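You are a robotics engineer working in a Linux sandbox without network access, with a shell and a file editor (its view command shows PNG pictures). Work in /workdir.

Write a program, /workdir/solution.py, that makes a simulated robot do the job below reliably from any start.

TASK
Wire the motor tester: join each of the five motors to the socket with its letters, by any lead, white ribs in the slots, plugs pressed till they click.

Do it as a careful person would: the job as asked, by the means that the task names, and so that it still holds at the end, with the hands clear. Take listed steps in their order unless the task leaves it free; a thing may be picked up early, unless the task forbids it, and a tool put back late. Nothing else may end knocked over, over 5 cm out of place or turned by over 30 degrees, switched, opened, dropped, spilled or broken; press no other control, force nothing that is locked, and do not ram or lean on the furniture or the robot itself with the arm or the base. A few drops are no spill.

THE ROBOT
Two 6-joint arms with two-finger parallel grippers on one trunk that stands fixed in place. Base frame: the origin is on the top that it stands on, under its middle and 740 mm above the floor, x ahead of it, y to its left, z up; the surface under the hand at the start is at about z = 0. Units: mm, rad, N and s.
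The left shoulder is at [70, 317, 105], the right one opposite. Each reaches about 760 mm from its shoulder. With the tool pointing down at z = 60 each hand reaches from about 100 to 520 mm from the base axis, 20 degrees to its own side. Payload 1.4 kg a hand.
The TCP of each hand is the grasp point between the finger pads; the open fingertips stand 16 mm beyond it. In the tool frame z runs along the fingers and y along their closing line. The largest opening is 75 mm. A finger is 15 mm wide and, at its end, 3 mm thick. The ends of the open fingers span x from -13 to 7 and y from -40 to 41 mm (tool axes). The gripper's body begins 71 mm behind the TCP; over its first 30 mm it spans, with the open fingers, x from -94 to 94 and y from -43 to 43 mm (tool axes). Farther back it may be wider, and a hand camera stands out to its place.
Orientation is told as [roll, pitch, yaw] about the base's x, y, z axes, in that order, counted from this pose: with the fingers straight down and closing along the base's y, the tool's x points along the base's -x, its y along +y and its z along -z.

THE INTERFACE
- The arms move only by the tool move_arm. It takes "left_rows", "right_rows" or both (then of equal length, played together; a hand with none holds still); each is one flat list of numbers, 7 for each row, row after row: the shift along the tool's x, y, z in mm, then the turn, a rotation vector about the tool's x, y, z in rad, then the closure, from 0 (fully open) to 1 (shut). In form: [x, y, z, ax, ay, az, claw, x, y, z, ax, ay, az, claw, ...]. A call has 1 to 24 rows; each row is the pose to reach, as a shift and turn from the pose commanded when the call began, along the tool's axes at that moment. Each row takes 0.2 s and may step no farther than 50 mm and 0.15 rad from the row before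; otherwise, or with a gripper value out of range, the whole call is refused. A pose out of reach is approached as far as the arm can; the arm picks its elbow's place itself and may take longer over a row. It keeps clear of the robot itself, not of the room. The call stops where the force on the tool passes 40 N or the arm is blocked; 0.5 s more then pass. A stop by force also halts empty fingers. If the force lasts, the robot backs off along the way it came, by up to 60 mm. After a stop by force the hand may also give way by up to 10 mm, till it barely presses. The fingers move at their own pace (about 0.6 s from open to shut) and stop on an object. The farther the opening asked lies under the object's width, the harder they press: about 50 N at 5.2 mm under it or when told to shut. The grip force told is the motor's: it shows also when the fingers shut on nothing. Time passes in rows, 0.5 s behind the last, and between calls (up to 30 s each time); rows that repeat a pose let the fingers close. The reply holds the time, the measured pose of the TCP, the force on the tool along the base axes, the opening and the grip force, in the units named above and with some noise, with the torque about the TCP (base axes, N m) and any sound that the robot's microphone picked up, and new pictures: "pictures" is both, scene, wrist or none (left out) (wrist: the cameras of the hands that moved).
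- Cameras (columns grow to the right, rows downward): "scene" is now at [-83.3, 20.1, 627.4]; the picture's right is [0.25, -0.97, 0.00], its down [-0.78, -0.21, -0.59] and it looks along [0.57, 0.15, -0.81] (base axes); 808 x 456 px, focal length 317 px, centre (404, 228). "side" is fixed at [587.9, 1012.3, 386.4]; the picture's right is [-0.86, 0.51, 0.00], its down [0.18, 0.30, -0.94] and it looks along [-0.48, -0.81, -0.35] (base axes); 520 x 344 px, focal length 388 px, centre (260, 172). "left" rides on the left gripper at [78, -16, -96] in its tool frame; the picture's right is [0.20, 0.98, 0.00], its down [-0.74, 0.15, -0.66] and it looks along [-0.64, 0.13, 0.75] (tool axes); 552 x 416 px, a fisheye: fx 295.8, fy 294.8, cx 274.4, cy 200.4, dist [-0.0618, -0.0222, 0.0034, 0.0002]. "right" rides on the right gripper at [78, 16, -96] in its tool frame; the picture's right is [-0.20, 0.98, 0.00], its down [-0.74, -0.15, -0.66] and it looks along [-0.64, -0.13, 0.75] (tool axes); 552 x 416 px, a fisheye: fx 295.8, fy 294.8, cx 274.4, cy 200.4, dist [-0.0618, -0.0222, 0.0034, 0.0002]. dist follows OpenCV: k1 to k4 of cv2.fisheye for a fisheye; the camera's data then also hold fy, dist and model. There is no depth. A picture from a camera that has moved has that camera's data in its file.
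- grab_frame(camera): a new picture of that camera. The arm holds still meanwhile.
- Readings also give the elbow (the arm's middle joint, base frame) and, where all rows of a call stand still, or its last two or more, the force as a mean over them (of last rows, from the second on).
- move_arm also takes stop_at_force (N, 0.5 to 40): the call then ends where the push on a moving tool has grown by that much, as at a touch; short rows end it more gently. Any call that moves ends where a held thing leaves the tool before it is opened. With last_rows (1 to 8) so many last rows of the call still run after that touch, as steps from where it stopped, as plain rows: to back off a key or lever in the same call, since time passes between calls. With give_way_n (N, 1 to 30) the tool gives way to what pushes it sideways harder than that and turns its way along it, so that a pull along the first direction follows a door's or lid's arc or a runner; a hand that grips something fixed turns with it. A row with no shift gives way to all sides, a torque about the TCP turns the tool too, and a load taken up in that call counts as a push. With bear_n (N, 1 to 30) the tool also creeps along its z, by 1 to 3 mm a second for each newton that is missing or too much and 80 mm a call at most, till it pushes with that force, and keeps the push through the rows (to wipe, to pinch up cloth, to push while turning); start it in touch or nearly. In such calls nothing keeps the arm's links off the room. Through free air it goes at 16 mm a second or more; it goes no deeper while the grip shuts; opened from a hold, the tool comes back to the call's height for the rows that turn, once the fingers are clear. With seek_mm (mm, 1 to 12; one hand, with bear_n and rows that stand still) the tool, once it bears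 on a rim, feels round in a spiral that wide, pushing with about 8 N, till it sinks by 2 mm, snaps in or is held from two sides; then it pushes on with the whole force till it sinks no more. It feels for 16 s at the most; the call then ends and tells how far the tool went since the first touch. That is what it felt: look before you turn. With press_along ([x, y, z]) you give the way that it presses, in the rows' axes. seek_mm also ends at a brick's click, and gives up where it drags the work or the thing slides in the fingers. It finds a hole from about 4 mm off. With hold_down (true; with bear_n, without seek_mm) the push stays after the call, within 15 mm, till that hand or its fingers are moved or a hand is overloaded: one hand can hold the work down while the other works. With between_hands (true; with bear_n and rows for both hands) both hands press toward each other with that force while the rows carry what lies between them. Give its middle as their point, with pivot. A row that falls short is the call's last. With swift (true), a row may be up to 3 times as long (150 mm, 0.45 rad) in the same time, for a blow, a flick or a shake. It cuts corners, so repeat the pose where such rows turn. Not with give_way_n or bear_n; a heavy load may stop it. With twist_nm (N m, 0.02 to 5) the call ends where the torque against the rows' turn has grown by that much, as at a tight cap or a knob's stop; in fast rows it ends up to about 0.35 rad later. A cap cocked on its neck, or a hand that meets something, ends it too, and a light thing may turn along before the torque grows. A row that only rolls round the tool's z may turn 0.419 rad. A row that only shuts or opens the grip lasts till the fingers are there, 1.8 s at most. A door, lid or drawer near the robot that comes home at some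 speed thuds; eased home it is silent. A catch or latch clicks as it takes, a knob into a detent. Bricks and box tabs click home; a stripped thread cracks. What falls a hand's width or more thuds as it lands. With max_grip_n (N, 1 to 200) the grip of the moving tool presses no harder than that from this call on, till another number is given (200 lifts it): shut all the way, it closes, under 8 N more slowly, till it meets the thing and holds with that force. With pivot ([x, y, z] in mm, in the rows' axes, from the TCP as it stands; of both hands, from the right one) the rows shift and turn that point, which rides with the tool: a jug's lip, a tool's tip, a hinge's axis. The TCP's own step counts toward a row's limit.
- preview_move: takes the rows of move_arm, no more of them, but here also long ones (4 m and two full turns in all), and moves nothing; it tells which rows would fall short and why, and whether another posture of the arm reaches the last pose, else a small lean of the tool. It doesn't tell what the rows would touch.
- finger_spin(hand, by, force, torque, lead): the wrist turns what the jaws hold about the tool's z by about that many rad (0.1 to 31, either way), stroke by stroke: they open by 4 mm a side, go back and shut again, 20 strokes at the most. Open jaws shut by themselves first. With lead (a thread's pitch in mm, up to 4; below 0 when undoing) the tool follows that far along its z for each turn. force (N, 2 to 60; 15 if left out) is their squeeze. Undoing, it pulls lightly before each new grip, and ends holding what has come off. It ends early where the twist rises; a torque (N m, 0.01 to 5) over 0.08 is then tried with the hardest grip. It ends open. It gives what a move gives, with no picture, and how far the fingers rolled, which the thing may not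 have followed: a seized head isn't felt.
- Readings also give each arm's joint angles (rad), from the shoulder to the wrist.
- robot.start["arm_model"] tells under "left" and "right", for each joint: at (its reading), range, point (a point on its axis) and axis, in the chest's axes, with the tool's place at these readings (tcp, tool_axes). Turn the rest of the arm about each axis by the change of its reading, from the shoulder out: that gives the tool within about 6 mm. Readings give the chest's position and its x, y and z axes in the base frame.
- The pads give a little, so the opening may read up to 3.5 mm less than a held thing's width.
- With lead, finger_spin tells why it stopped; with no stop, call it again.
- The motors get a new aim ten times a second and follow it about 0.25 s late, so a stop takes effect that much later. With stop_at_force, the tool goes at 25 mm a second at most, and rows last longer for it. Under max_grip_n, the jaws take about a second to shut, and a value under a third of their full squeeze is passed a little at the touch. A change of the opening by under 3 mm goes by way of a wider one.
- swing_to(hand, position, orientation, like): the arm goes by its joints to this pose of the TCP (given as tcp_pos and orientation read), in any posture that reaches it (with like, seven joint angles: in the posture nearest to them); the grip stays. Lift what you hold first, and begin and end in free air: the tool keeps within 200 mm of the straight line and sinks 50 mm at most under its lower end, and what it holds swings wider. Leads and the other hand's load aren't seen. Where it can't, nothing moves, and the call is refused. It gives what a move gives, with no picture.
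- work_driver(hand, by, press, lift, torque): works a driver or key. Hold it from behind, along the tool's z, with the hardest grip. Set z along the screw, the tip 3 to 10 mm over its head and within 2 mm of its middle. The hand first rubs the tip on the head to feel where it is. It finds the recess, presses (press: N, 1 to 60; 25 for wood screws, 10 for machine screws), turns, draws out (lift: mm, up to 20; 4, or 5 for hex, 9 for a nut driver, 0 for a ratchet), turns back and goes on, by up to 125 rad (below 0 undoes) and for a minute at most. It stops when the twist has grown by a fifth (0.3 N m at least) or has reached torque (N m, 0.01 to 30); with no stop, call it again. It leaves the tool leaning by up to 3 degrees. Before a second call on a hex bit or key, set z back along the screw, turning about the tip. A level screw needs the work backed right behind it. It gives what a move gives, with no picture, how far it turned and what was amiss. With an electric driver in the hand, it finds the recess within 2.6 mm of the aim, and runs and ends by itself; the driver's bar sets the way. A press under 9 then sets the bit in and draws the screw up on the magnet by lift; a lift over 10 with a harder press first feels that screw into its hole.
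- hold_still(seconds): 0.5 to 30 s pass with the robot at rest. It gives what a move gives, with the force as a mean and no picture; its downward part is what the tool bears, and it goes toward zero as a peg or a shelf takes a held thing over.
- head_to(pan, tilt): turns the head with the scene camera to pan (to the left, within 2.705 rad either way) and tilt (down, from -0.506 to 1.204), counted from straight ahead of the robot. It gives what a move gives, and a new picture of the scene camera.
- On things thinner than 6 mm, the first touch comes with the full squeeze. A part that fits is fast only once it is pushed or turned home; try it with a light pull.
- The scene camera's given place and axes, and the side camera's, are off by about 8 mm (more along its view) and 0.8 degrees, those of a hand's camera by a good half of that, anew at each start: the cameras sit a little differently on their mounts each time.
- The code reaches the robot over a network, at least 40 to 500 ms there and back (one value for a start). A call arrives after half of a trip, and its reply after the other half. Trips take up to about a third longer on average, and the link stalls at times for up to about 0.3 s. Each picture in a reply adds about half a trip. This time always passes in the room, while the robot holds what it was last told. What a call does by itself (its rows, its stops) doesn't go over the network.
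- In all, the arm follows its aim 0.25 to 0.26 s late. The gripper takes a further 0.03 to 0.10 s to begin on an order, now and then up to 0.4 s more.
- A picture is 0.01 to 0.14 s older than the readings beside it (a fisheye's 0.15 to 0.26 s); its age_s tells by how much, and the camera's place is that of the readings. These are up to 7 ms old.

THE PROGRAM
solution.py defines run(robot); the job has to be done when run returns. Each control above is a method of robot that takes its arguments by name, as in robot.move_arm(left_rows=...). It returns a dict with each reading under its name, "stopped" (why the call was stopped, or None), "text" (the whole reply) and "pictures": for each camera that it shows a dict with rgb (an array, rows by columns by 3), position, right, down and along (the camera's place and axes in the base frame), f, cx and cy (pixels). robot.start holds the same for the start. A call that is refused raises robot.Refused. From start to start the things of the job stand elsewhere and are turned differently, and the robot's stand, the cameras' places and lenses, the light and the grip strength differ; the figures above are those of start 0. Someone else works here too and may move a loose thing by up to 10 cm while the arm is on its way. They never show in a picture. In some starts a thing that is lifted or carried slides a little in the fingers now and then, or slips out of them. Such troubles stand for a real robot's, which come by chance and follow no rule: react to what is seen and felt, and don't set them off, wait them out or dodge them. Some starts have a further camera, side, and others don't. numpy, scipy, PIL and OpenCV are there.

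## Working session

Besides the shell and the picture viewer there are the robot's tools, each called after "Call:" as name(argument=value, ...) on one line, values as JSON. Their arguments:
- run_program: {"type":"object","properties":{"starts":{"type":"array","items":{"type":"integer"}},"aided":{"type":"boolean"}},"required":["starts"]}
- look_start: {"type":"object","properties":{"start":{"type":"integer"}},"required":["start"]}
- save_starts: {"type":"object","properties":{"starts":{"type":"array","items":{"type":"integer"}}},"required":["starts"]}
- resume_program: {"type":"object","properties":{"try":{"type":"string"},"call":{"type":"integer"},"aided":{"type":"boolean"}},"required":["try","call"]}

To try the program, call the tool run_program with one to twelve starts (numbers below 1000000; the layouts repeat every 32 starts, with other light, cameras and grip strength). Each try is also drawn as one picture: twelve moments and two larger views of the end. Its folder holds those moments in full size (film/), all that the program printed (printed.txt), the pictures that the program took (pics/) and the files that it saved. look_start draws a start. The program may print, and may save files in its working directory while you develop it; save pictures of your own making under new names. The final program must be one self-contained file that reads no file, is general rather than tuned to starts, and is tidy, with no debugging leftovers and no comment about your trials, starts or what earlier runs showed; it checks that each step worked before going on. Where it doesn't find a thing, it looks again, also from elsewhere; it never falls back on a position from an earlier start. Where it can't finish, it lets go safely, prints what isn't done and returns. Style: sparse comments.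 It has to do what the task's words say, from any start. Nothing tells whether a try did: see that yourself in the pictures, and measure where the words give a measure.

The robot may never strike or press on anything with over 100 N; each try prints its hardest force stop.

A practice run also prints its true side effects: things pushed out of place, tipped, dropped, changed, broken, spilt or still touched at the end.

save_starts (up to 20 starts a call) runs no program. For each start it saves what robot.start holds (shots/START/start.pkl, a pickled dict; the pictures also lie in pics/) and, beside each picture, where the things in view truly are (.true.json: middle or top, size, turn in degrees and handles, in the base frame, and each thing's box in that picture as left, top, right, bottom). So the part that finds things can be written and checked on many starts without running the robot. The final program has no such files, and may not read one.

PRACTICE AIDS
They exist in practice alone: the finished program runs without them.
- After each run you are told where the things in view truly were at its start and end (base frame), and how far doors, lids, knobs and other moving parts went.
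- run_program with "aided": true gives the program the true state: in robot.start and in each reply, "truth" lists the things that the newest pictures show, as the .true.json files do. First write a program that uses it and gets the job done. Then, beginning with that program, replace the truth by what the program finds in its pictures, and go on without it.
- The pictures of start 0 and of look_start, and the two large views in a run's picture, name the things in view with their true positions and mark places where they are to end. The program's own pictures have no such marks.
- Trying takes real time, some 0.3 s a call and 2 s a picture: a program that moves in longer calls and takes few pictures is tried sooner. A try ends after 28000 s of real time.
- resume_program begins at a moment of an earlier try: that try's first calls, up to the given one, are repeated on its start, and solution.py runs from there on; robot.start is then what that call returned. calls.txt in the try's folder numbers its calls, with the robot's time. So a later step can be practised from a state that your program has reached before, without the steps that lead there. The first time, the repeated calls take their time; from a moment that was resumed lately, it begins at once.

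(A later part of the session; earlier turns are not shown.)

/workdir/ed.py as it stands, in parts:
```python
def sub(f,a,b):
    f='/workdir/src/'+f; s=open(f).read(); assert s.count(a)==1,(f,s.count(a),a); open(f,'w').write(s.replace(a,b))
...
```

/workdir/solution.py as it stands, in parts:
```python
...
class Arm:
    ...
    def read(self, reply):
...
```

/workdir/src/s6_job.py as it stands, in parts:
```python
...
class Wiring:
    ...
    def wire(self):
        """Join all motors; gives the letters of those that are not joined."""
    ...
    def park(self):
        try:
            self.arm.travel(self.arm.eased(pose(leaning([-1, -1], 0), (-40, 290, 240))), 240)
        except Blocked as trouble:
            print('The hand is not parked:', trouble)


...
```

```bash
cd /workdir && cat clean.py && grep -n "dbg" src/s6_job.py | head -60 && tail -40 src/s6_job.py
```

```text
import glob,re
out=[]
for f in sorted(glob.glob('/workdir/src/s[0-9]*.py')):
    for l in open(f).read().split('\n'):
        s=l.strip()
        if s.startswith(('dbg(','snap(')) or s.endswith('# dbg'): continue
        if s.endswith('# restore'): l=l.replace('# ','',1)[:-len('  # restore')]
        out.append(l.rstrip())
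t='\n'.join(out)
t=re.sub(r'\n{4,}','\n\n\n',t).rstrip()+'\n'
open('/workdir/solution.py','w').write(t)
44:                dbg('board', score, board[:3, 3])
64:        dbg('fingers', share, c.mount[:3, 3], self.bench)
72:            dbg('  cal', k, fix and fix[2], fix and untwist(inv(c.tool(q) @ c.mount) @ inv(fix[0])) * [1, 1, 1, 57, 57, 57])
109:        dbg('   fix', fix and fix[2], fix and untwist(inv(C) @ inv(fix[0])) * [1, 1, 1, 57, 57, 57], 'call', ncall())
131:        dbg('  held', hold.middle, round(deg(hold.swing)), hold.roll, round(match, 2), 'w', arm.width, arm.reply['left_finger_force'], truth(self, colour), true_hold(self, colour))
158:                dbg('  nothing at', p, truth(self, colour))
162:            for f in found:  # dbg
163:                P, m = f[0]  # dbg
164:                dbg('  plug', P[:3, 3], 'nose', P[:3, 2], 'rib', P[:3, 0], round(m, 2), [round(v.rib_evidence(colour, P), 2) for v in views], truth(self, colour)); snap(view, P, f'plug{look} {m:.2f}', self, colour)
203:        dbg('  rise', socket, x + start * UP, round(match, 2), truth(self, colour)); snap(view, shifted(P, x + start * UP), f'seat {match:.2f}', self, colour)
219:        dbg('  near', Q[:3, 3], Q[:3, 2], Q[:3, 0], round(match, 2), 'gap', round(height_over_support(Q), 1), truth(self, colour))
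255:        dbg('  down', (arm.tool - G)[:3, 3], hold.middle, round(deg(hold.swing)), 'axis', G[:3, 2], arm.reply['left_contact_force'], truth(self, colour))
256:        dbg('  skew', round(deg(skew)))
262:                dbg('  stalled', arm.width)
290:        dbg('  fetch', (arm.tool - G)[:3, 3], grasp.hold.middle, round(deg(grasp.hold.swing)), round(deg(grasp.skew)), arm.width, truth(self, colour))
315:        colour = self.carried  # dbg
320:        dbg('  pivot', 0, arc[0][:3, 3], inward, 'goal', round(deg(goal)), [0, 0], 'expect', expected.middle, round(deg(expected.swing)))
324:        dbg('  first', push, (arm.tool - arc[-1])[:3, 3], truth(self, colour), true_hold(self, colour))
328:            dbg('  push', push, (arm.tool - arc[-1])[:3, 3], truth(self, colour))
330:        dbg('  wall', 0, (arm.tool - leans[-1])[:3, 3], deg(rotvec(leans[-1][:3, :3].T @ arm.tool[:3, :3])), truth(self, colour))
334:            dbg('  tamp', (arm.tool - low)[:3, 3], true_hold(self, colour))
346:        colour = self.carried  # dbg
349:        dbg('  vault', arc[0][:3, 3], round(deg(arc[0][2, 0])), round(deg(arc[-1][2, 0])), 'goal', round(deg(goal)))
355:        dbg('  vset', (arm.tool - arc[0])[:3, 3], truth(self, colour), true_hold(self, colour))
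358:            dbg('  vend', (arm.tool - arc[-1])[:3, 3], truth(self, colour), true_hold(self, colour))
374:        dbg('  lay', G[:3, 3], G[:3, 0])
383:        dbg('  laid', (arm.tool - G)[:3, 3], truth(self, colour), true_hold(self, colour))
405:        dbg('  throw', down[:3, 3], arm.eased(down)[:3, 3])
449:        dbg('  felt', round(excess, 1), 'lag', (arm.tool - low)[:3, 3], 'nose', apply(self.seen_tool, self.hold.nose) - wall, 'mid', apply(self.seen_tool, self.hold.middle) - rim, truth(self, colour))
466:            dbg('  miss', miss, sweep)
495:            dbg('  light', round(depth, 1), arm.reply['left_contact_force'])
497:                dbg('  pressed', True, apply(inv(self.correction) @ arm.tool, self.hold.nose) - rim, arm.reply['left_contact_force'], truth(self, colour))
501:            dbg('  pressed', False, apply(inv(self.correction) @ arm.tool, self.hold.nose) - rim, arm.reply['left_contact_force'], truth(self, colour))
583:        dbg('  grasp', round(cost, 2), grasp and round(deg(grasp.hold.swing)), grasp and grasp.hold.roll, cost < 5)
632:        dbg('  review', loose, missing, {s[0][0] + str(s[1]): round(float(r), 1) for s, r in rises.items()})
677:        dbg({c: np.round(s).tolist() for c, s in self.sightings.items()}, 'foot', self.arm.foot)
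692:            dbg('==', left and tuple(left[0]) or None, left and self.sockets_of(left[0][0]), 't', self.arm.reply['clock'], 'call', ncall())
703:                dbg('  !!', trouble)
730:    try:  # dbg
733:    except TimeUp: pass  # dbg
734:    except Exception: import traceback; dbg(traceback.format_exc()); print('CRASH')  # dbg
735:    finish(job)  # dbg
                reviewed = False
                if not left or self.arm.pops:
                    reviewed = self.review()
                else:
                    self.join(*left[0])
            except (Failed, Blocked) as trouble:
                # print('Trying anew:', trouble)  # restore
                dbg('  !!', trouble)
                failures += 1
                self.setbacks += 1 + isinstance(trouble, Awkward)
                if not isinstance(trouble, Awkward):
                    self.recover()
                loose = [job for job in left if not self.sockets_of(job[0]) and job[3] == left[0][3]]
                if self.setbacks > 4 and len(loose) > 1 and loose[0] is left[0]:
                    colours, self.setbacks = [job[0] for job in loose], 0
                    for job, colour in zip(loose, colours[1:] + colours[:1]):
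                        job[0] = colour

    def park(self):
        try:
            self.arm.travel(self.arm.eased(pose(leaning([-1, -1], 0), (-40, 290, 240))), 240)
        except Blocked as trouble:
            print('The hand is not parked:', trouble)


def run(robot):
    try:
        job = Wiring(robot)
    except (Failed, Blocked) as trouble:
        print('No motor is joined:', trouble)
        return
    # left = job.wire()  # restore
    # job.park()  # restore
    # print(f"Not joined: {', '.join(left)}." if left else 'All five motors are joined.')  # restore
    try:  # dbg
        print('open', job.wire())
        job.park()
    except TimeUp: pass  # dbg
    except Exception: import traceback; dbg(traceback.format_exc()); print('CRASH')  # dbg
    finish(job)  # dbg
```

```bash
cd /workdir && python3 - <<'E'
from ed import *
sub('s6_job.py',"        print('open', job.wire())\n        job.park()\n","        print('open', job.wire())  # dbg\n        job.park()  # dbg\n")
s=open('clean.py').read()
s=s.replace("t=re.sub(r'\\n{4,}'","t=re.sub(r'\\n+((?:@.*\\n)*(?:def|class) )',r'\\n\\n\\n\\1',t)\nt=re.sub(r'\\n{4,}'")
open('clean.py','w').write(s)
E
cat clean.py; python3 clean.py; python3 -c "import solution"; wc solution.py; awk 'length>140{print FILENAME": "FNR": "length}' solution.py
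```

```text
import glob,re
out=[]
for f in sorted(glob.glob('/workdir/src/s[0-9]*.py')):
    for l in open(f).read().split('\n'):
        s=l.strip()
        if s.startswith(('dbg(','snap(')) or s.endswith('# dbg'): continue
        if s.endswith('# restore'): l=l.replace('# ','',1)[:-len('  # restore')]
        out.append(l.rstrip())
t='\n'.join(out)
t=re.sub(r'\n+((?:@.*\n)*(?:def|class) )',r'\n\n\n\1',t)
t=re.sub(r'\n{4,}','\n\n\n',t).rstrip()+'\n'
open('/workdir/solution.py','w').write(t)
 1920 13420 99081 solution.py
solution.py: 1733: 144
solution.py: 1774: 144
```

```bash
cd /workdir && sed -n 1,480p solution.py
```

```text
"""Wires the motor tester with the left arm.

Each plug is picked up where it lies, stood upright between the fingers against an end motor or an empty socket,
and pressed into its socket under the hand camera till it clicks. Poses are in the tester's frame (mm, rad).
"""
import itertools
from collections import namedtuple

import cv2
import numpy as np
from scipy.optimize import linear_sum_assignment
from scipy.spatial.transform import Rotation

UP = np.array([0.0, 0.0, 1.0])
rad = np.radians
norm = np.linalg.norm


# ---------------------------------------------------------------- geometry


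def rot(v):
    return cv2.Rodrigues(np.asarray(v, float))[0]


def rotvec(R):
    return Rotation.from_matrix(R).as_rotvec()


def pose(R=None, p=(0, 0, 0)):
    M = np.eye(4)
    M[:3, 3] = p
    if R is not None:
        M[:3, :3] = R
    return M


def inv(M):
    return pose(M[:3, :3].T, -M[:3, :3].T @ M[:3, 3])


def apply(M, P):
    return np.asarray(P, float) @ M[:3, :3].T + M[:3, 3]


def twist(x):
    return pose(rot(x[3:6]), x[:3])


def untwist(M):
    return np.r_[M[:3, 3], rotvec(M[:3, :3])]


def shifted(M, d):
    return pose(M[:3, :3], M[:3, 3] + d)


def unit(v):
    return np.asarray(v, float) / (norm(v) + 1e-12)


def from_segment(p, a, b):
    return norm(p - a - np.clip((p - a) @ (b - a) / ((b - a) @ (b - a)), 0, 1) * (b - a))


def heading(angle):
    return np.array([np.cos(angle), np.sin(angle), 0.0])


def axes(x, z):
    """Rotation with this z axis and its x axis as near to x as can be."""
    z = unit(z)
    x = unit(x - (x @ z) * z)
    return np.array([x, np.cross(z, x), z]).T


def leaning(towards, lean):
    """Tool pointing down with the camera on this side; a positive lean swings the fingertips that way."""
    h = unit([towards[0], towards[1], 0.0])
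    return axes(UP * np.sin(lean) + h * np.cos(lean), h * np.sin(lean) - UP * np.cos(lean))


def camera_pose(cam):
    return pose(axes(np.array(cam['right'], float), cam['along']), cam['position'])


def project(cam, P):
    P = np.asarray(P, float)
    if 'dist' not in cam:
        return P[..., :2] / np.maximum(P[..., 2:], 1e-3) * cam['f'] + [cam['cx'], cam['cy']]
    r = np.hypot(P[..., 0], P[..., 1]) + 1e-9
    t = np.minimum(np.arctan2(r, P[..., 2]), 1.5)
    d = t * np.polyval([*cam['dist'][::-1], 1], t * t) / r
    return np.stack([cam['f'] * d * P[..., 0] + cam['cx'], cam['fy'] * d * P[..., 1] + cam['cy']], -1)


def ray(cam, U):
    U = np.asarray(U, float)
    x, y = (U[..., 0] - cam['cx']) / cam['f'], (U[..., 1] - cam['cy']) / cam.get('fy', cam['f'])
    d = np.hypot(x, y) + 1e-9
    t = np.arctan(d)
    if 'dist' in cam:
        for _ in range(10):
            t = d / np.polyval([*cam['dist'][::-1], 1], np.minimum(t * t, 2.2))
    return np.stack([np.sin(t) * x / d, np.sin(t) * y / d, np.cos(t)], -1)


def gauss_newton(residual, x, robust=0, scale=1.0, rounds=4):
    """Least squares; the first `robust` residuals get Cauchy weights. Gives x, the residuals and the weighted Jacobian."""
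    x = np.array(x, float)
    for _ in range(rounds):
        r = residual(x)
        w = np.ones(len(r))
        w[:robust] = (1 + (r[:robust] / scale) ** 2) ** -0.5
        J = np.array([(residual(x + 1e-5 * e) - r) / 1e-5 for e in np.eye(len(x))]).T * w[:, None]
        x -= np.linalg.solve(J.T @ J + 1e-9 * np.eye(len(x)), J.T @ (r * w))
    return x, residual(x), J


# ---------------------------------------------------------------- outlines
# Hue, its tolerance and the least saturation of each plug, in a picture balanced so that the bench has its usual colour.
HUES = {'red': (-1, 11, 0.33), 'orange': (18, 7.5, 0.42), 'yellow': (42, 6.5, 0.54), 'green': (115, 50, 0.2), 'blue': (230, 35, 0.15)}
BENCH = np.array([180.0, 147, 98])


def bench_colour(rgb):
    small = rgb[::4, ::4].astype(np.float32)
    hue, saturation, value = cv2.split(cv2.cvtColor(small / 255, cv2.COLOR_RGB2HSV))
    bench = (hue > 22) & (hue < 55) & (saturation > 0.28) & (saturation < 0.62) & (value > 0.4)
    return np.median(small[bench], 0) if bench.sum() > 300 else None


def likeness(rgb, colour, bench):
    """0..1: how much each pixel looks like a plug of this colour."""
    seen = cv2.GaussianBlur(rgb, (0, 0), 1.0 if colour == 'yellow' else 0.6)
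    rgb = np.float32(seen * BENCH / bench)
    hue, saturation, _ = cv2.split(cv2.cvtColor(rgb / 255, cv2.COLOR_RGB2HSV))
    middle, tolerance, least = HUES[colour]
    off = ((hue - middle + 180) % 360 - 180) / tolerance
    if colour == 'yellow':  # in the shade the bench comes close to it; overexposed it turns greenish
        least = least + 0.025 * np.maximum(0, 40 - hue)
        off[(seen[..., 0] > 240) & (off > 0)] *= 0.35
    return (np.clip(3 - 2.5 * np.abs(off), 0, 1) * np.clip((saturation - least) / 0.08 + 0.5, 0, 1)
            * np.clip(np.ptp(rgb, axis=-1) / 6.3 - 1, 0, 1))


def sample(image, U):
    U = U.astype(np.float32)
    flat = U.reshape(len(U), -1, 2)
    out = cv2.remap(image, flat[..., 0], flat[..., 1], cv2.INTER_LINEAR, borderMode=cv2.BORDER_REPLICATE)
    return out.reshape(U.shape[:-1] + image.shape[2:])


def hull(cam, P):
    U = project(cam, P)
    i = cv2.convexHull(U.astype(np.float32), returnPoints=False).ravel()
    e = np.roll(U[i], -1, 0) - U[i]
    length = norm(e, axis=1) + 1e-9
    return i, U[i], np.c_[e[:, 1], -e[:, 0]] / length[:, None], length


def outside(h, U):
    """Signed distance in pixels from a convex outline."""
    return (U @ h[2].T - (h[1] * h[2]).sum(1)).max(-1)


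def outline(cam, X, parts, hidden=(), step=2.0):
    """Points (part's frame) on the joint outline of convex parts, and their outward normals in the picture."""
    hulls = [hull(cam, apply(X, V)) for V in parts]
    points, normals = [np.zeros((0, 3))], [np.zeros((0, 2))]
    for k, (V, (i, _, n, length)) in enumerate(zip(parts, hulls)):
        for a, b, nn, l in zip(V[i], V[np.roll(i, -1)], n, length):
            if l < 3:
                continue
            m = max(1, int((l - 2) / step))
            t = (1 + (l - 2) * (np.arange(m) + 0.5) / m) / l
            P = a + t[:, None] * (b - a)
            U = project(cam, apply(X, P))
            keep = np.ones(m, bool)
            for j, h in enumerate(hulls):
                if j != k:
                    keep &= outside(h, U + nn * 1.5) > 0.8
            for h in hidden:
                keep &= outside(h, U - nn) > 0.5
            points.append(P[keep])
            normals.append(np.tile(nn, (keep.sum(), 1)))
    return np.concatenate(points), np.concatenate(normals)


def find_edges(image, like, U, N, reach):
    """Offsets along N at which `like` falls off, refined on the colours; and the strength of each."""
    t = np.arange(-reach - 2, reach + 2.01, 0.5)
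    L = sample(like, U[:, None] + t[:, None] * N[:, None])
    S = np.cumsum(np.pad(L, ((0, 0), (1, 0))), 1)
    k = np.arange(4, len(t) - 4)
    fall = ((S[:, k] - S[:, k - 4]) - (S[:, k + 5] - S[:, k + 1])) / 4
    best = np.argmax(fall - 0.15 * (t[k] / reach) ** 2, 1)
    at, strength = t[k][best], fall[np.arange(len(U)), best]
    s = np.arange(-2, 2.01, 0.5)
    for _ in range(2):
        I = sample(image, U[:, None] + (at[:, None] + s)[..., None] * N[:, None])
        inner, outer = I[:, :2].mean(1), I[:, -2:].mean(1)
        d = inner - outer
        mix = ((I - outer[:, None]) * d[:, None]).sum(-1) / ((d * d).sum(-1)[:, None] + 1)
        at = at + np.clip(np.clip(mix[:, 1:-1], -0.1, 1.1).sum(1) * 0.5 - 1.75, -0.7, 0.7)
    return at, strength


def block(x, y, z, bevel=0.0):
    P = [[a, b, c] for c in z for a, b in
         [(x[0] + bevel, y[0]), (x[1] - bevel, y[0]), (x[1], y[0] + bevel), (x[1], y[1] - bevel),
          (x[1] - bevel, y[1]), (x[0] + bevel, y[1]), (x[0], y[1] - bevel), (x[0], y[0] + bevel)]]
    return np.array(P, float)


# ---------------------------------------------------------------- the tester
GLYPHS = {
    'X': (0.92, [[(0, 0), (.23, 0), (.92, 1), (.69, 1)], [(0, 1), (.23, 1), (.92, 0), (.69, 0)]]),
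    'Y': (0.92, [[(0, 1), (.23, 1), (.46, .58), (.69, 1), (.92, 1), (.56, .42), (.56, 0), (.36, 0), (.36, .42)]]),
    'E': (0.80, [[(0, 0), (.8, 0), (.8, .165), (.2, .165), (.2, .425), (.74, .425), (.74, .585), (.2, .585),
                  (.2, .835), (.78, .835), (.78, 1), (0, 1)]]),
    'Z': (0.82, [[(0, 0), (.82, 0), (.82, .165), (.24, .165), (.78, .85), (.78, 1), (.04, 1), (.04, .835),
                  (.54, .835), (0, .15)]]),
    'L': (0.76, [[(0, 0), (.76, 0), (.76, .165), (.2, .165), (.2, 1), (0, 1)]]),
    'R': (0.92, [[(0, 0), (.2, 0), (.2, .38), (.45, .38), (.68, 0), (.92, 0), (.65, .42), (.8, .52), (.86, .7),
                  (.8, .88), (.68, .97), (.5, 1), (0, 1), (0, .84), (.52, .84), (.62, .79), (.65, .69), (.62, .59),
                  (.52, .54), (.2, .54), (.2, .84), (0, .84)]])}
NAMES = ('X', 'Y', 'ZL', 'ZR', 'E')
SOCKETS = {('motor', k): np.array([55.0, 70.0 * (2 - k), 62.9]) for k in range(5)}
SOCKETS.update({('box', k): np.array([-55.0, 50.0 * (2 - k), 41.8]) for k in range(5)})
FLAT = np.array([[0, -1.0, 0], [-1.0, 0, 0]])
UPRIGHT = np.array([[0, -1.0, 0], [0, 0, -1.0]])
LABELS = {'motor': (18.2, 70, 6.2, FLAT, (30, 22), 17.5, 180, 1.5), 'box': (-84.85, 50, 30.2, FLAT, (30.4, 20.2), 16.1, 60, 2.5),
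          'face': (42.7, 70, 30.1, UPRIGHT, (30, 23), 19.0, 230, 0)}
PX = 2
SOLIDS = np.array([[(-115, -180, -9), (122, 180, 6)], [(-101, -132.5, 0), (-34, 132.5, 30)]]
                  + [[(42, y - 22, 0), (85, y + 22, 52)] for y in range(-140, 141, 70)]
                  + [[(85, y - 6, 24), (106, y + 6, 36)] for y in range(-140, 141, 70)]
                  + [[p - (6.8, 9.3, 11), p + (6.8, 9.3, 0)] for p in SOCKETS.values()], float)


def support(P, margin=0.0):
    """Height of the bench, plate, box or motor under each point."""
    over = ((P[:, None, :2] > SOLIDS[:7, 0, :2] + margin) & (P[:, None, :2] < SOLIDS[:7, 1, :2] - margin)).all(-1)
    return (over * SOLIDS[:7, 1, 2]).max(1)


def stencil(width, height, shapes):
    """Grey picture, PX pixels to the mm, of (polygon in mm, grey) shapes."""
    W, H = round(width * PX), round(height * PX)
    im = np.zeros((H * 8, W * 8), np.uint8)
    for polygon, grey in shapes:
        cv2.fillPoly(im, [np.int32(np.round(np.array(polygon) * [8 * PX, -8 * PX] + [W * 4 - 0.5, H * 4 - 0.5]))], grey)
    return cv2.GaussianBlur(cv2.resize(im, (W, H), interpolation=cv2.INTER_AREA).astype(np.float32), (0, 0), 0.8)


def oblong(w, h, y=0.0): return [(-w / 2, y - h / 2), (w / 2, y - h / 2), (w / 2, y + h / 2), (-w / 2, y + h / 2)]


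def label(text, w, h, size, ground, margin):
    shapes = [(oblong(99, 99), ground), (oblong(w, h), 230)]
    x = -(sum(GLYPHS[c][0] + 0.13 for c in text) - 0.13) / 2
    for c in text:
        shapes += [((np.array(p) + [x, -0.5]) * size, 40) for p in GLYPHS[c][1]]
        x += GLYPHS[c][0] + 0.13
    return stencil(w + 2 * margin, h + 2 * margin, shapes)


def label_mark(row, k, name):
    """(place, axes, stencil, least score, weight) of a label; without a name, a blend of all that it may bear."""
    x, pitch, z, plane, (w, h), size, ground, margin = LABELS[row]
    pictures = [label(n, w, h, {'ZL': 14.7, 'ZR': 13.3}.get(n, size), ground, margin) for n in ([name] if name else NAMES)]
    return np.array([x, pitch * (2 - k), z]), plane, np.mean(pictures, 0), 0.66 if name else 0.55, 1.0 if plane is FLAT else 0.5


def landmarks(names):
    """Everything on the tester that is tracked; `names` holds the letters that are known, by socket."""
    marks = [label_mark(row, k, names.get((row, k))) for row in ('motor', 'box') for k in range(5)]
    marks += [label_mark('face', k, names['motor', k]) for k in range(5) if names]
    rim = stencil(21, 16, [(oblong(99, 99), 70), (oblong(18.6, 13.6), 220), (oblong(14, 9.4), 130), (oblong(4, 3, -5.4), 140)])
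    return marks + [(p, FLAT, rim, 0.6, 0.5) for p in SOCKETS.values()]


def unwarp(cam, image, X, centre, axes, W, H, px=PX):
    a, b = (np.arange(W) - (W - 1) / 2) / px, (np.arange(H) - (H - 1) / 2) / px
    U = project(cam, apply(X, centre + a[None, :, None] * axes[0] + b[:, None, None] * axes[1])).astype(np.float32)
    return cv2.remap(image, U[..., 0], U[..., 1], cv2.INTER_LINEAR)


def search_board(cam, marks, centre=(300.0, 270.0), span=(140, 220)):
    grey = cv2.cvtColor(cam['rgb'], cv2.COLOR_RGB2GRAY).astype(np.float32)
    best = 0.0, pose(p=[*centre, 0])
    stencils = [cv2.GaussianBlur(cv2.resize(m[2], None, fx=0.25, fy=0.25, interpolation=cv2.INTER_AREA), (0, 0), 0.6) for m in marks[:10]]
    for yaw in np.radians(np.arange(-20, 21, 2.0)):
        B = pose(rot([0, 0, yaw]), [*centre, 0])
        votes = 0
        for m, t in zip(marks, stencils):
            seen = unwarp(cam, grey, inv(camera_pose(cam)) @ B, m[0], FLAT, span[1] + t.shape[1], span[0] + t.shape[0], 0.5)
            score = np.nan_to_num(cv2.matchTemplate(seen + 0.01, t, cv2.TM_CCOEFF_NORMED))
            votes = votes + np.maximum(cv2.dilate(score, np.ones((3, 3))) - 0.45, 0)
        _, top, _, (x, y) = cv2.minMaxLoc(cv2.GaussianBlur(votes, (0, 0), 0.8))
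        if top > best[0]:
            best = top, B @ pose(p=np.array([x - span[1] / 2, y - span[0] / 2]) * 2 @ FLAT)
    return best


def match_mark(cam, grey, X, mark, reach):
    """Score and pixel of the best match within `reach` mm of where the pose X puts the mark."""
    centre, axes, t = mark[:3]
    P = apply(X, centre)
    u, slant = project(cam, P), -(X[:3, :3] @ np.cross(axes[1], axes[0])) @ P / norm(P)
    margin = 8 - 2 * reach if reach > 4 else 8
    if slant < 0.15 or P[2] < 20 or min(*u, *(grey.shape[::-1] - u)) < margin:
        return 0.0, None
    k = int(reach * PX)
    seen = unwarp(cam, grey, X, centre, axes, t.shape[1] + 2 * k, t.shape[0] + 2 * k)
    size = norm(project(cam, apply(X, centre + axes)) - u, axis=1)
    blur = np.clip(0.7 * PX / size - 0.5, 0.01, 5)
    r = cv2.matchTemplate(seen + 0.01, cv2.GaussianBlur(t, (0, 0), blur[0], sigmaY=blur[1]), cv2.TM_CCOEFF_NORMED)
    _, score, _, (x, y) = cv2.minMaxLoc(np.nan_to_num(r))
    if not (0 < x < 2 * k and 0 < y < 2 * k):
        return 0.0, None
    dx = (r[y, x - 1] - r[y, x + 1]) / (2 * (r[y, x - 1] + r[y, x + 1] - 2 * score) - 1e-9)
    dy = (r[y - 1, x] - r[y + 1, x]) / (2 * (r[y - 1, x] + r[y + 1, x] - 2 * score) - 1e-9)
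    return score, project(cam, apply(X, centre + np.array([x + dx - k, y + dy - k]) / PX @ axes))


def track_board(cam, X, marks, reach, doubt):
    """The tester's pose in the camera's frame, starting from X, which may be off by `doubt` (mm, rad).

    Gives the pose, its information matrix and the number of marks that agree; None if it isn't seen.
    """
    grey = cv2.cvtColor(cam['rgb'], cv2.COLOR_RGB2GRAY).astype(np.float32)
    x, spread = np.zeros(6), np.repeat(doubt, 3)
    for r in ([reach] if reach > 5 else []) + [4, 2]:
        Y = twist(x) @ X
        found = [(m, match_mark(cam, grey, Y, m, r)) for m in (marks[:10] if r > 9 else marks)]
        found = [(m[0], u, m[4] * min(1, (s - m[3]) / 0.15 + 0.3)) for m, (s, u) in found if s > m[3]]
        if len(found) < 2:
            return None
        P, U, W = (np.array(v) for v in zip(*found))
        if r > 5:
            D = U - project(cam, apply(Y, P))
            near = norm(D[:, None] - D, axis=-1) < 4 + 0.35 * r
            P, U, W = (v[near[np.argmax(near @ W)]] for v in (P, U, W))

        def residual(x):
            return np.r_[((project(cam, apply(twist(x) @ X, P)) - U) * W[:, None]).ravel() / 0.2, x / spread]
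        for scale in (30, 6, 2):
            x, res, J = gauss_newton(residual, x, 2 * len(P), scale, 2)
    agree = (norm(res[:-6].reshape(-1, 2), axis=1) * 0.2 / W < 1.0).sum()
    return (twist(x) @ X, J[:-6].T @ J[:-6], agree) if agree >= (4 if reach > 9 else 2) else None


def catch_board(cam, X, marks):
    """As track_board, from a rough guess. The row of motors repeats itself, so the search starts from several places."""
    fixes = [track_board(cam, X @ pose(p=[x, y, 0]), marks, 30, (15, 0.07)) for x in (0, -25, 25) for y in (0, -35, 35)]
    return max(filter(None, fixes), key=lambda f: f[2], default=None)


def read_names(views):
    """The letters at each socket, from (picture, the tester's pose in it) pairs; None unless they are plain to see."""
    names = {}
    greys = [(cam, cv2.cvtColor(cam['rgb'], cv2.COLOR_RGB2GRAY).astype(np.float32), X) for cam, X in views]
    for row in ('motor', 'box'):
        marks = [label_mark(row, k, name) for k in range(5) for name in NAMES]
        scores = np.array([[match_mark(*view, m, 3)[0] for m in marks] for view in greys]).reshape(-1, 5, 5)
        order = linear_sum_assignment((scores ** 3).sum(0), maximize=True)[1]
        if not len(scores) or np.sort(scores.max(0)[range(5), order])[1] < 0.78:
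            return None
        names.update({(row, k): NAMES[j] for k, j in enumerate(order)})
    return names


# ---------------------------------------------------------------- plugs and fingers
PLUG = [block((-6.3, 6.3), (-8.05, 8.05), (-16, 6), 1.25), block((-4.1, 4.1), (-6.9, 6.9), (6, 16), 0.4),
        block((0, 5.7), (-1.6, 1.6), (6, 16))]
RELIEF = block((-3.2, 3.2), (-3.2, 3.2), (-26, -16), 1.75)
RIB = np.array([[6.35, y, z] for y in (-1.83, 1.83) for z in (-14.75, 5.2)])


def finger(width, side, sections=((16, -4.6, 2.76), (-2, -20.8, 5.9))):
    return np.array([[x, side * (width / 2 + y), z] for z, back, thick in sections for x in (6.55, back) for y in (0.1, thick)])


def finger_hulls(cam, X, width, sides=(-1, 1)):
    return [hull(cam, apply(X, finger(width, side, sections))) for side in sides
            for sections in (((16, -4.6, 2.76), (-2, -20.8, 5.9)), ((-2, -20.8, 5.9), (-55, -55, 26)))]


def fit_fingers(cam, rgb, X, width, bench):
    """Pose of the tool in the camera's frame from the outlines of the fingertips, and the share of them found."""
    image = rgb.astype(np.float32)
    dark = np.clip((0.5 - image[..., 0] / bench[0]) / 0.15 + 0.5, 0, 1).astype(np.float32)
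    def edge_points(X, side):
        P, N = outline(cam, X, [finger(width, side)], step=1.5)
        return P[P[:, 2] > -1.9], N[P[:, 2] > -1.9]
    shifts = np.stack(np.meshgrid(np.arange(-28, 29.0), np.arange(-28, 29.0)), -1).reshape(-1, 1, 2)
    tips, seen = np.array([[6.5, side * (width / 2 + 1), 14] for side in (-1, 1)]), []
    for side, tip in zip((-1, 1), tips):
        P, N = edge_points(X, side)
        U = project(cam, apply(X, P))
        score = (sample(dark, U - 1.5 * N + shifts) - sample(dark, U + 2 * N + shifts)).mean(1)
        seen.append(project(cam, apply(X, tip)) + shifts[score.argmax(), 0])
    place = lambda x: pose(rot(x[3:]), np.zeros(3)) @ X @ pose(p=x[:3])
    prior = lambda x: x * [0.05, 0.05, 0.05, 60, 60, 60]
    x = gauss_newton(lambda x: np.r_[(project(cam, apply(place(x), tips)) - seen).ravel(), prior(x) * 3], np.zeros(6), 0, 1)[0]
    for reach in (4, 2, 2):
        P, N = (np.concatenate(v) for v in zip(*[edge_points(place(x), side) for side in (-1, 1)]))
        U = project(cam, apply(place(x), P))
        at, strength = find_edges(image, dark, U, N, reach)
        k = strength > 0.5
        E = (U + at[:, None] * N)[k]
        x, r, _ = gauss_newton(lambda x: np.r_[((project(cam, apply(place(x), P[k])) - E) * N[k]).sum(1), prior(x)], x, k.sum(), 0.5)
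    return place(x), (np.abs(r[:-6]) < 0.6).sum() / len(P)


def halves(U):
    """The pixels of a patch, parted along the shortest straight cut near its middle."""
    cuts = [(d, at) for d in (U @ heading(a)[:2] for a in rad(np.arange(0, 180, 15))) for at in np.percentile(d, [40, 45, 50, 55, 60])]
    d, at = min(cuts, key=lambda c: np.exp(-(c[0] - c[1]) ** 2 / 4).sum())
    return U[d < at], U[d >= at]


class View:
    """A picture with the pose of its camera and the outlines of what hides part of it."""

    def __init__(self, cam, C, bench, hidden=()):
        self.cam, self.C, self.X, self.bench, self.hidden = cam, C, inv(C), bench, hidden
        self.image, self.likes = cam['rgb'].astype(np.float32), {}

    def like(self, colour):
        if colour not in self.likes:
            self.likes[colour] = likeness(self.image, colour, self.bench).astype(np.float32)
        return self.likes[colour]

    def pixels(self, P):
        return project(self.cam, apply(self.X, P))

    def shows(self, p):
        """Whether the point is well within the picture and not behind a finger."""
        u = self.pixels(p)
        return norm(u - [self.cam['cx'], self.cam['cy']]) < 260 and 20 < u[1] < 290 and all(outside(h, u) > 10 for h in self.hidden)

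    def patches(self, colour):
        """Where patches of this colour and of about a plug's size are, if they lie on something; the likeliest first."""
        mask = cv2.morphologyEx(np.uint8(self.like(colour) > 0.5), cv2.MORPH_OPEN, np.ones((3, 3), np.uint8))
        mask = cv2.morphologyEx(mask, cv2.MORPH_CLOSE, np.ones((9, 9), np.uint8))
        count, labels, stats, _ = cv2.connectedComponentsWithStats(mask)
        found = []
        for label in (k for k in range(1, count) if stats[k, cv2.CC_STAT_AREA] >= 25):
            U = np.argwhere(labels == label)[:, ::-1]
            parts = [self.located(U)]
            if 720 < parts[0][0] < 1700:
                parts = [self.located(half) for half in halves(U)]
            found += [(abs(np.log(size / 480)), p) for size, p in parts if 80 < size < 1500]
        return [p for _, p in sorted(found, key=lambda f: f[0])]

    def located(self, U):
        """The area (mm2) and place of what these pixels show, if it lies on something."""
        eye, d = self.C[:3, 3], self.C[:3, :3] @ ray(self.cam, U.mean(0))
        line = eye + np.arange(60.0, 700, 2)[:, None] * d
        p = line[np.argmax(line[:, 2] < support(line) + 8)]
        return (d[2] < -0.3) * len(U) * (norm(p - eye) / self.cam['f']) ** 2, p

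    def plug_edges(self, colour, P, reach):
        """Points on the outlines of the plug, its rib and its lead's root; their normals, their pixels, and whether they grow."""
        X, like, found = self.X @ P, self.like(colour), []
        facing = -X[:3, :3].T @ unit(X[:3, 3])
        marks = [([RIB], min(reach, 3))] * int(facing[0] > 0.3) + [([RELIEF], reach)] * int(facing[2] < -0.25)
        body = hull(self.cam, apply(X, PLUG[0]))
        for parts, span in [(PLUG, reach)] + marks:
            points, N = outline(self.cam, X, parts, self.hidden, 2.0 if parts[0] is not RELIEF else 1.0)
            if len(points):
                U, whole = project(self.cam, apply(X, points)), parts is PLUG
                at, strength = find_edges(self.image, like if whole else 1 - like, U, N, span)
                keep = (strength > 0.35) & (whole | (outside(body, U + N) < 0))
                found.append(np.c_[points, N, U + at[:, None] * N, np.full(len(at), whole)][keep])
        return np.concatenate(found + [np.zeros((0, 8))])
```

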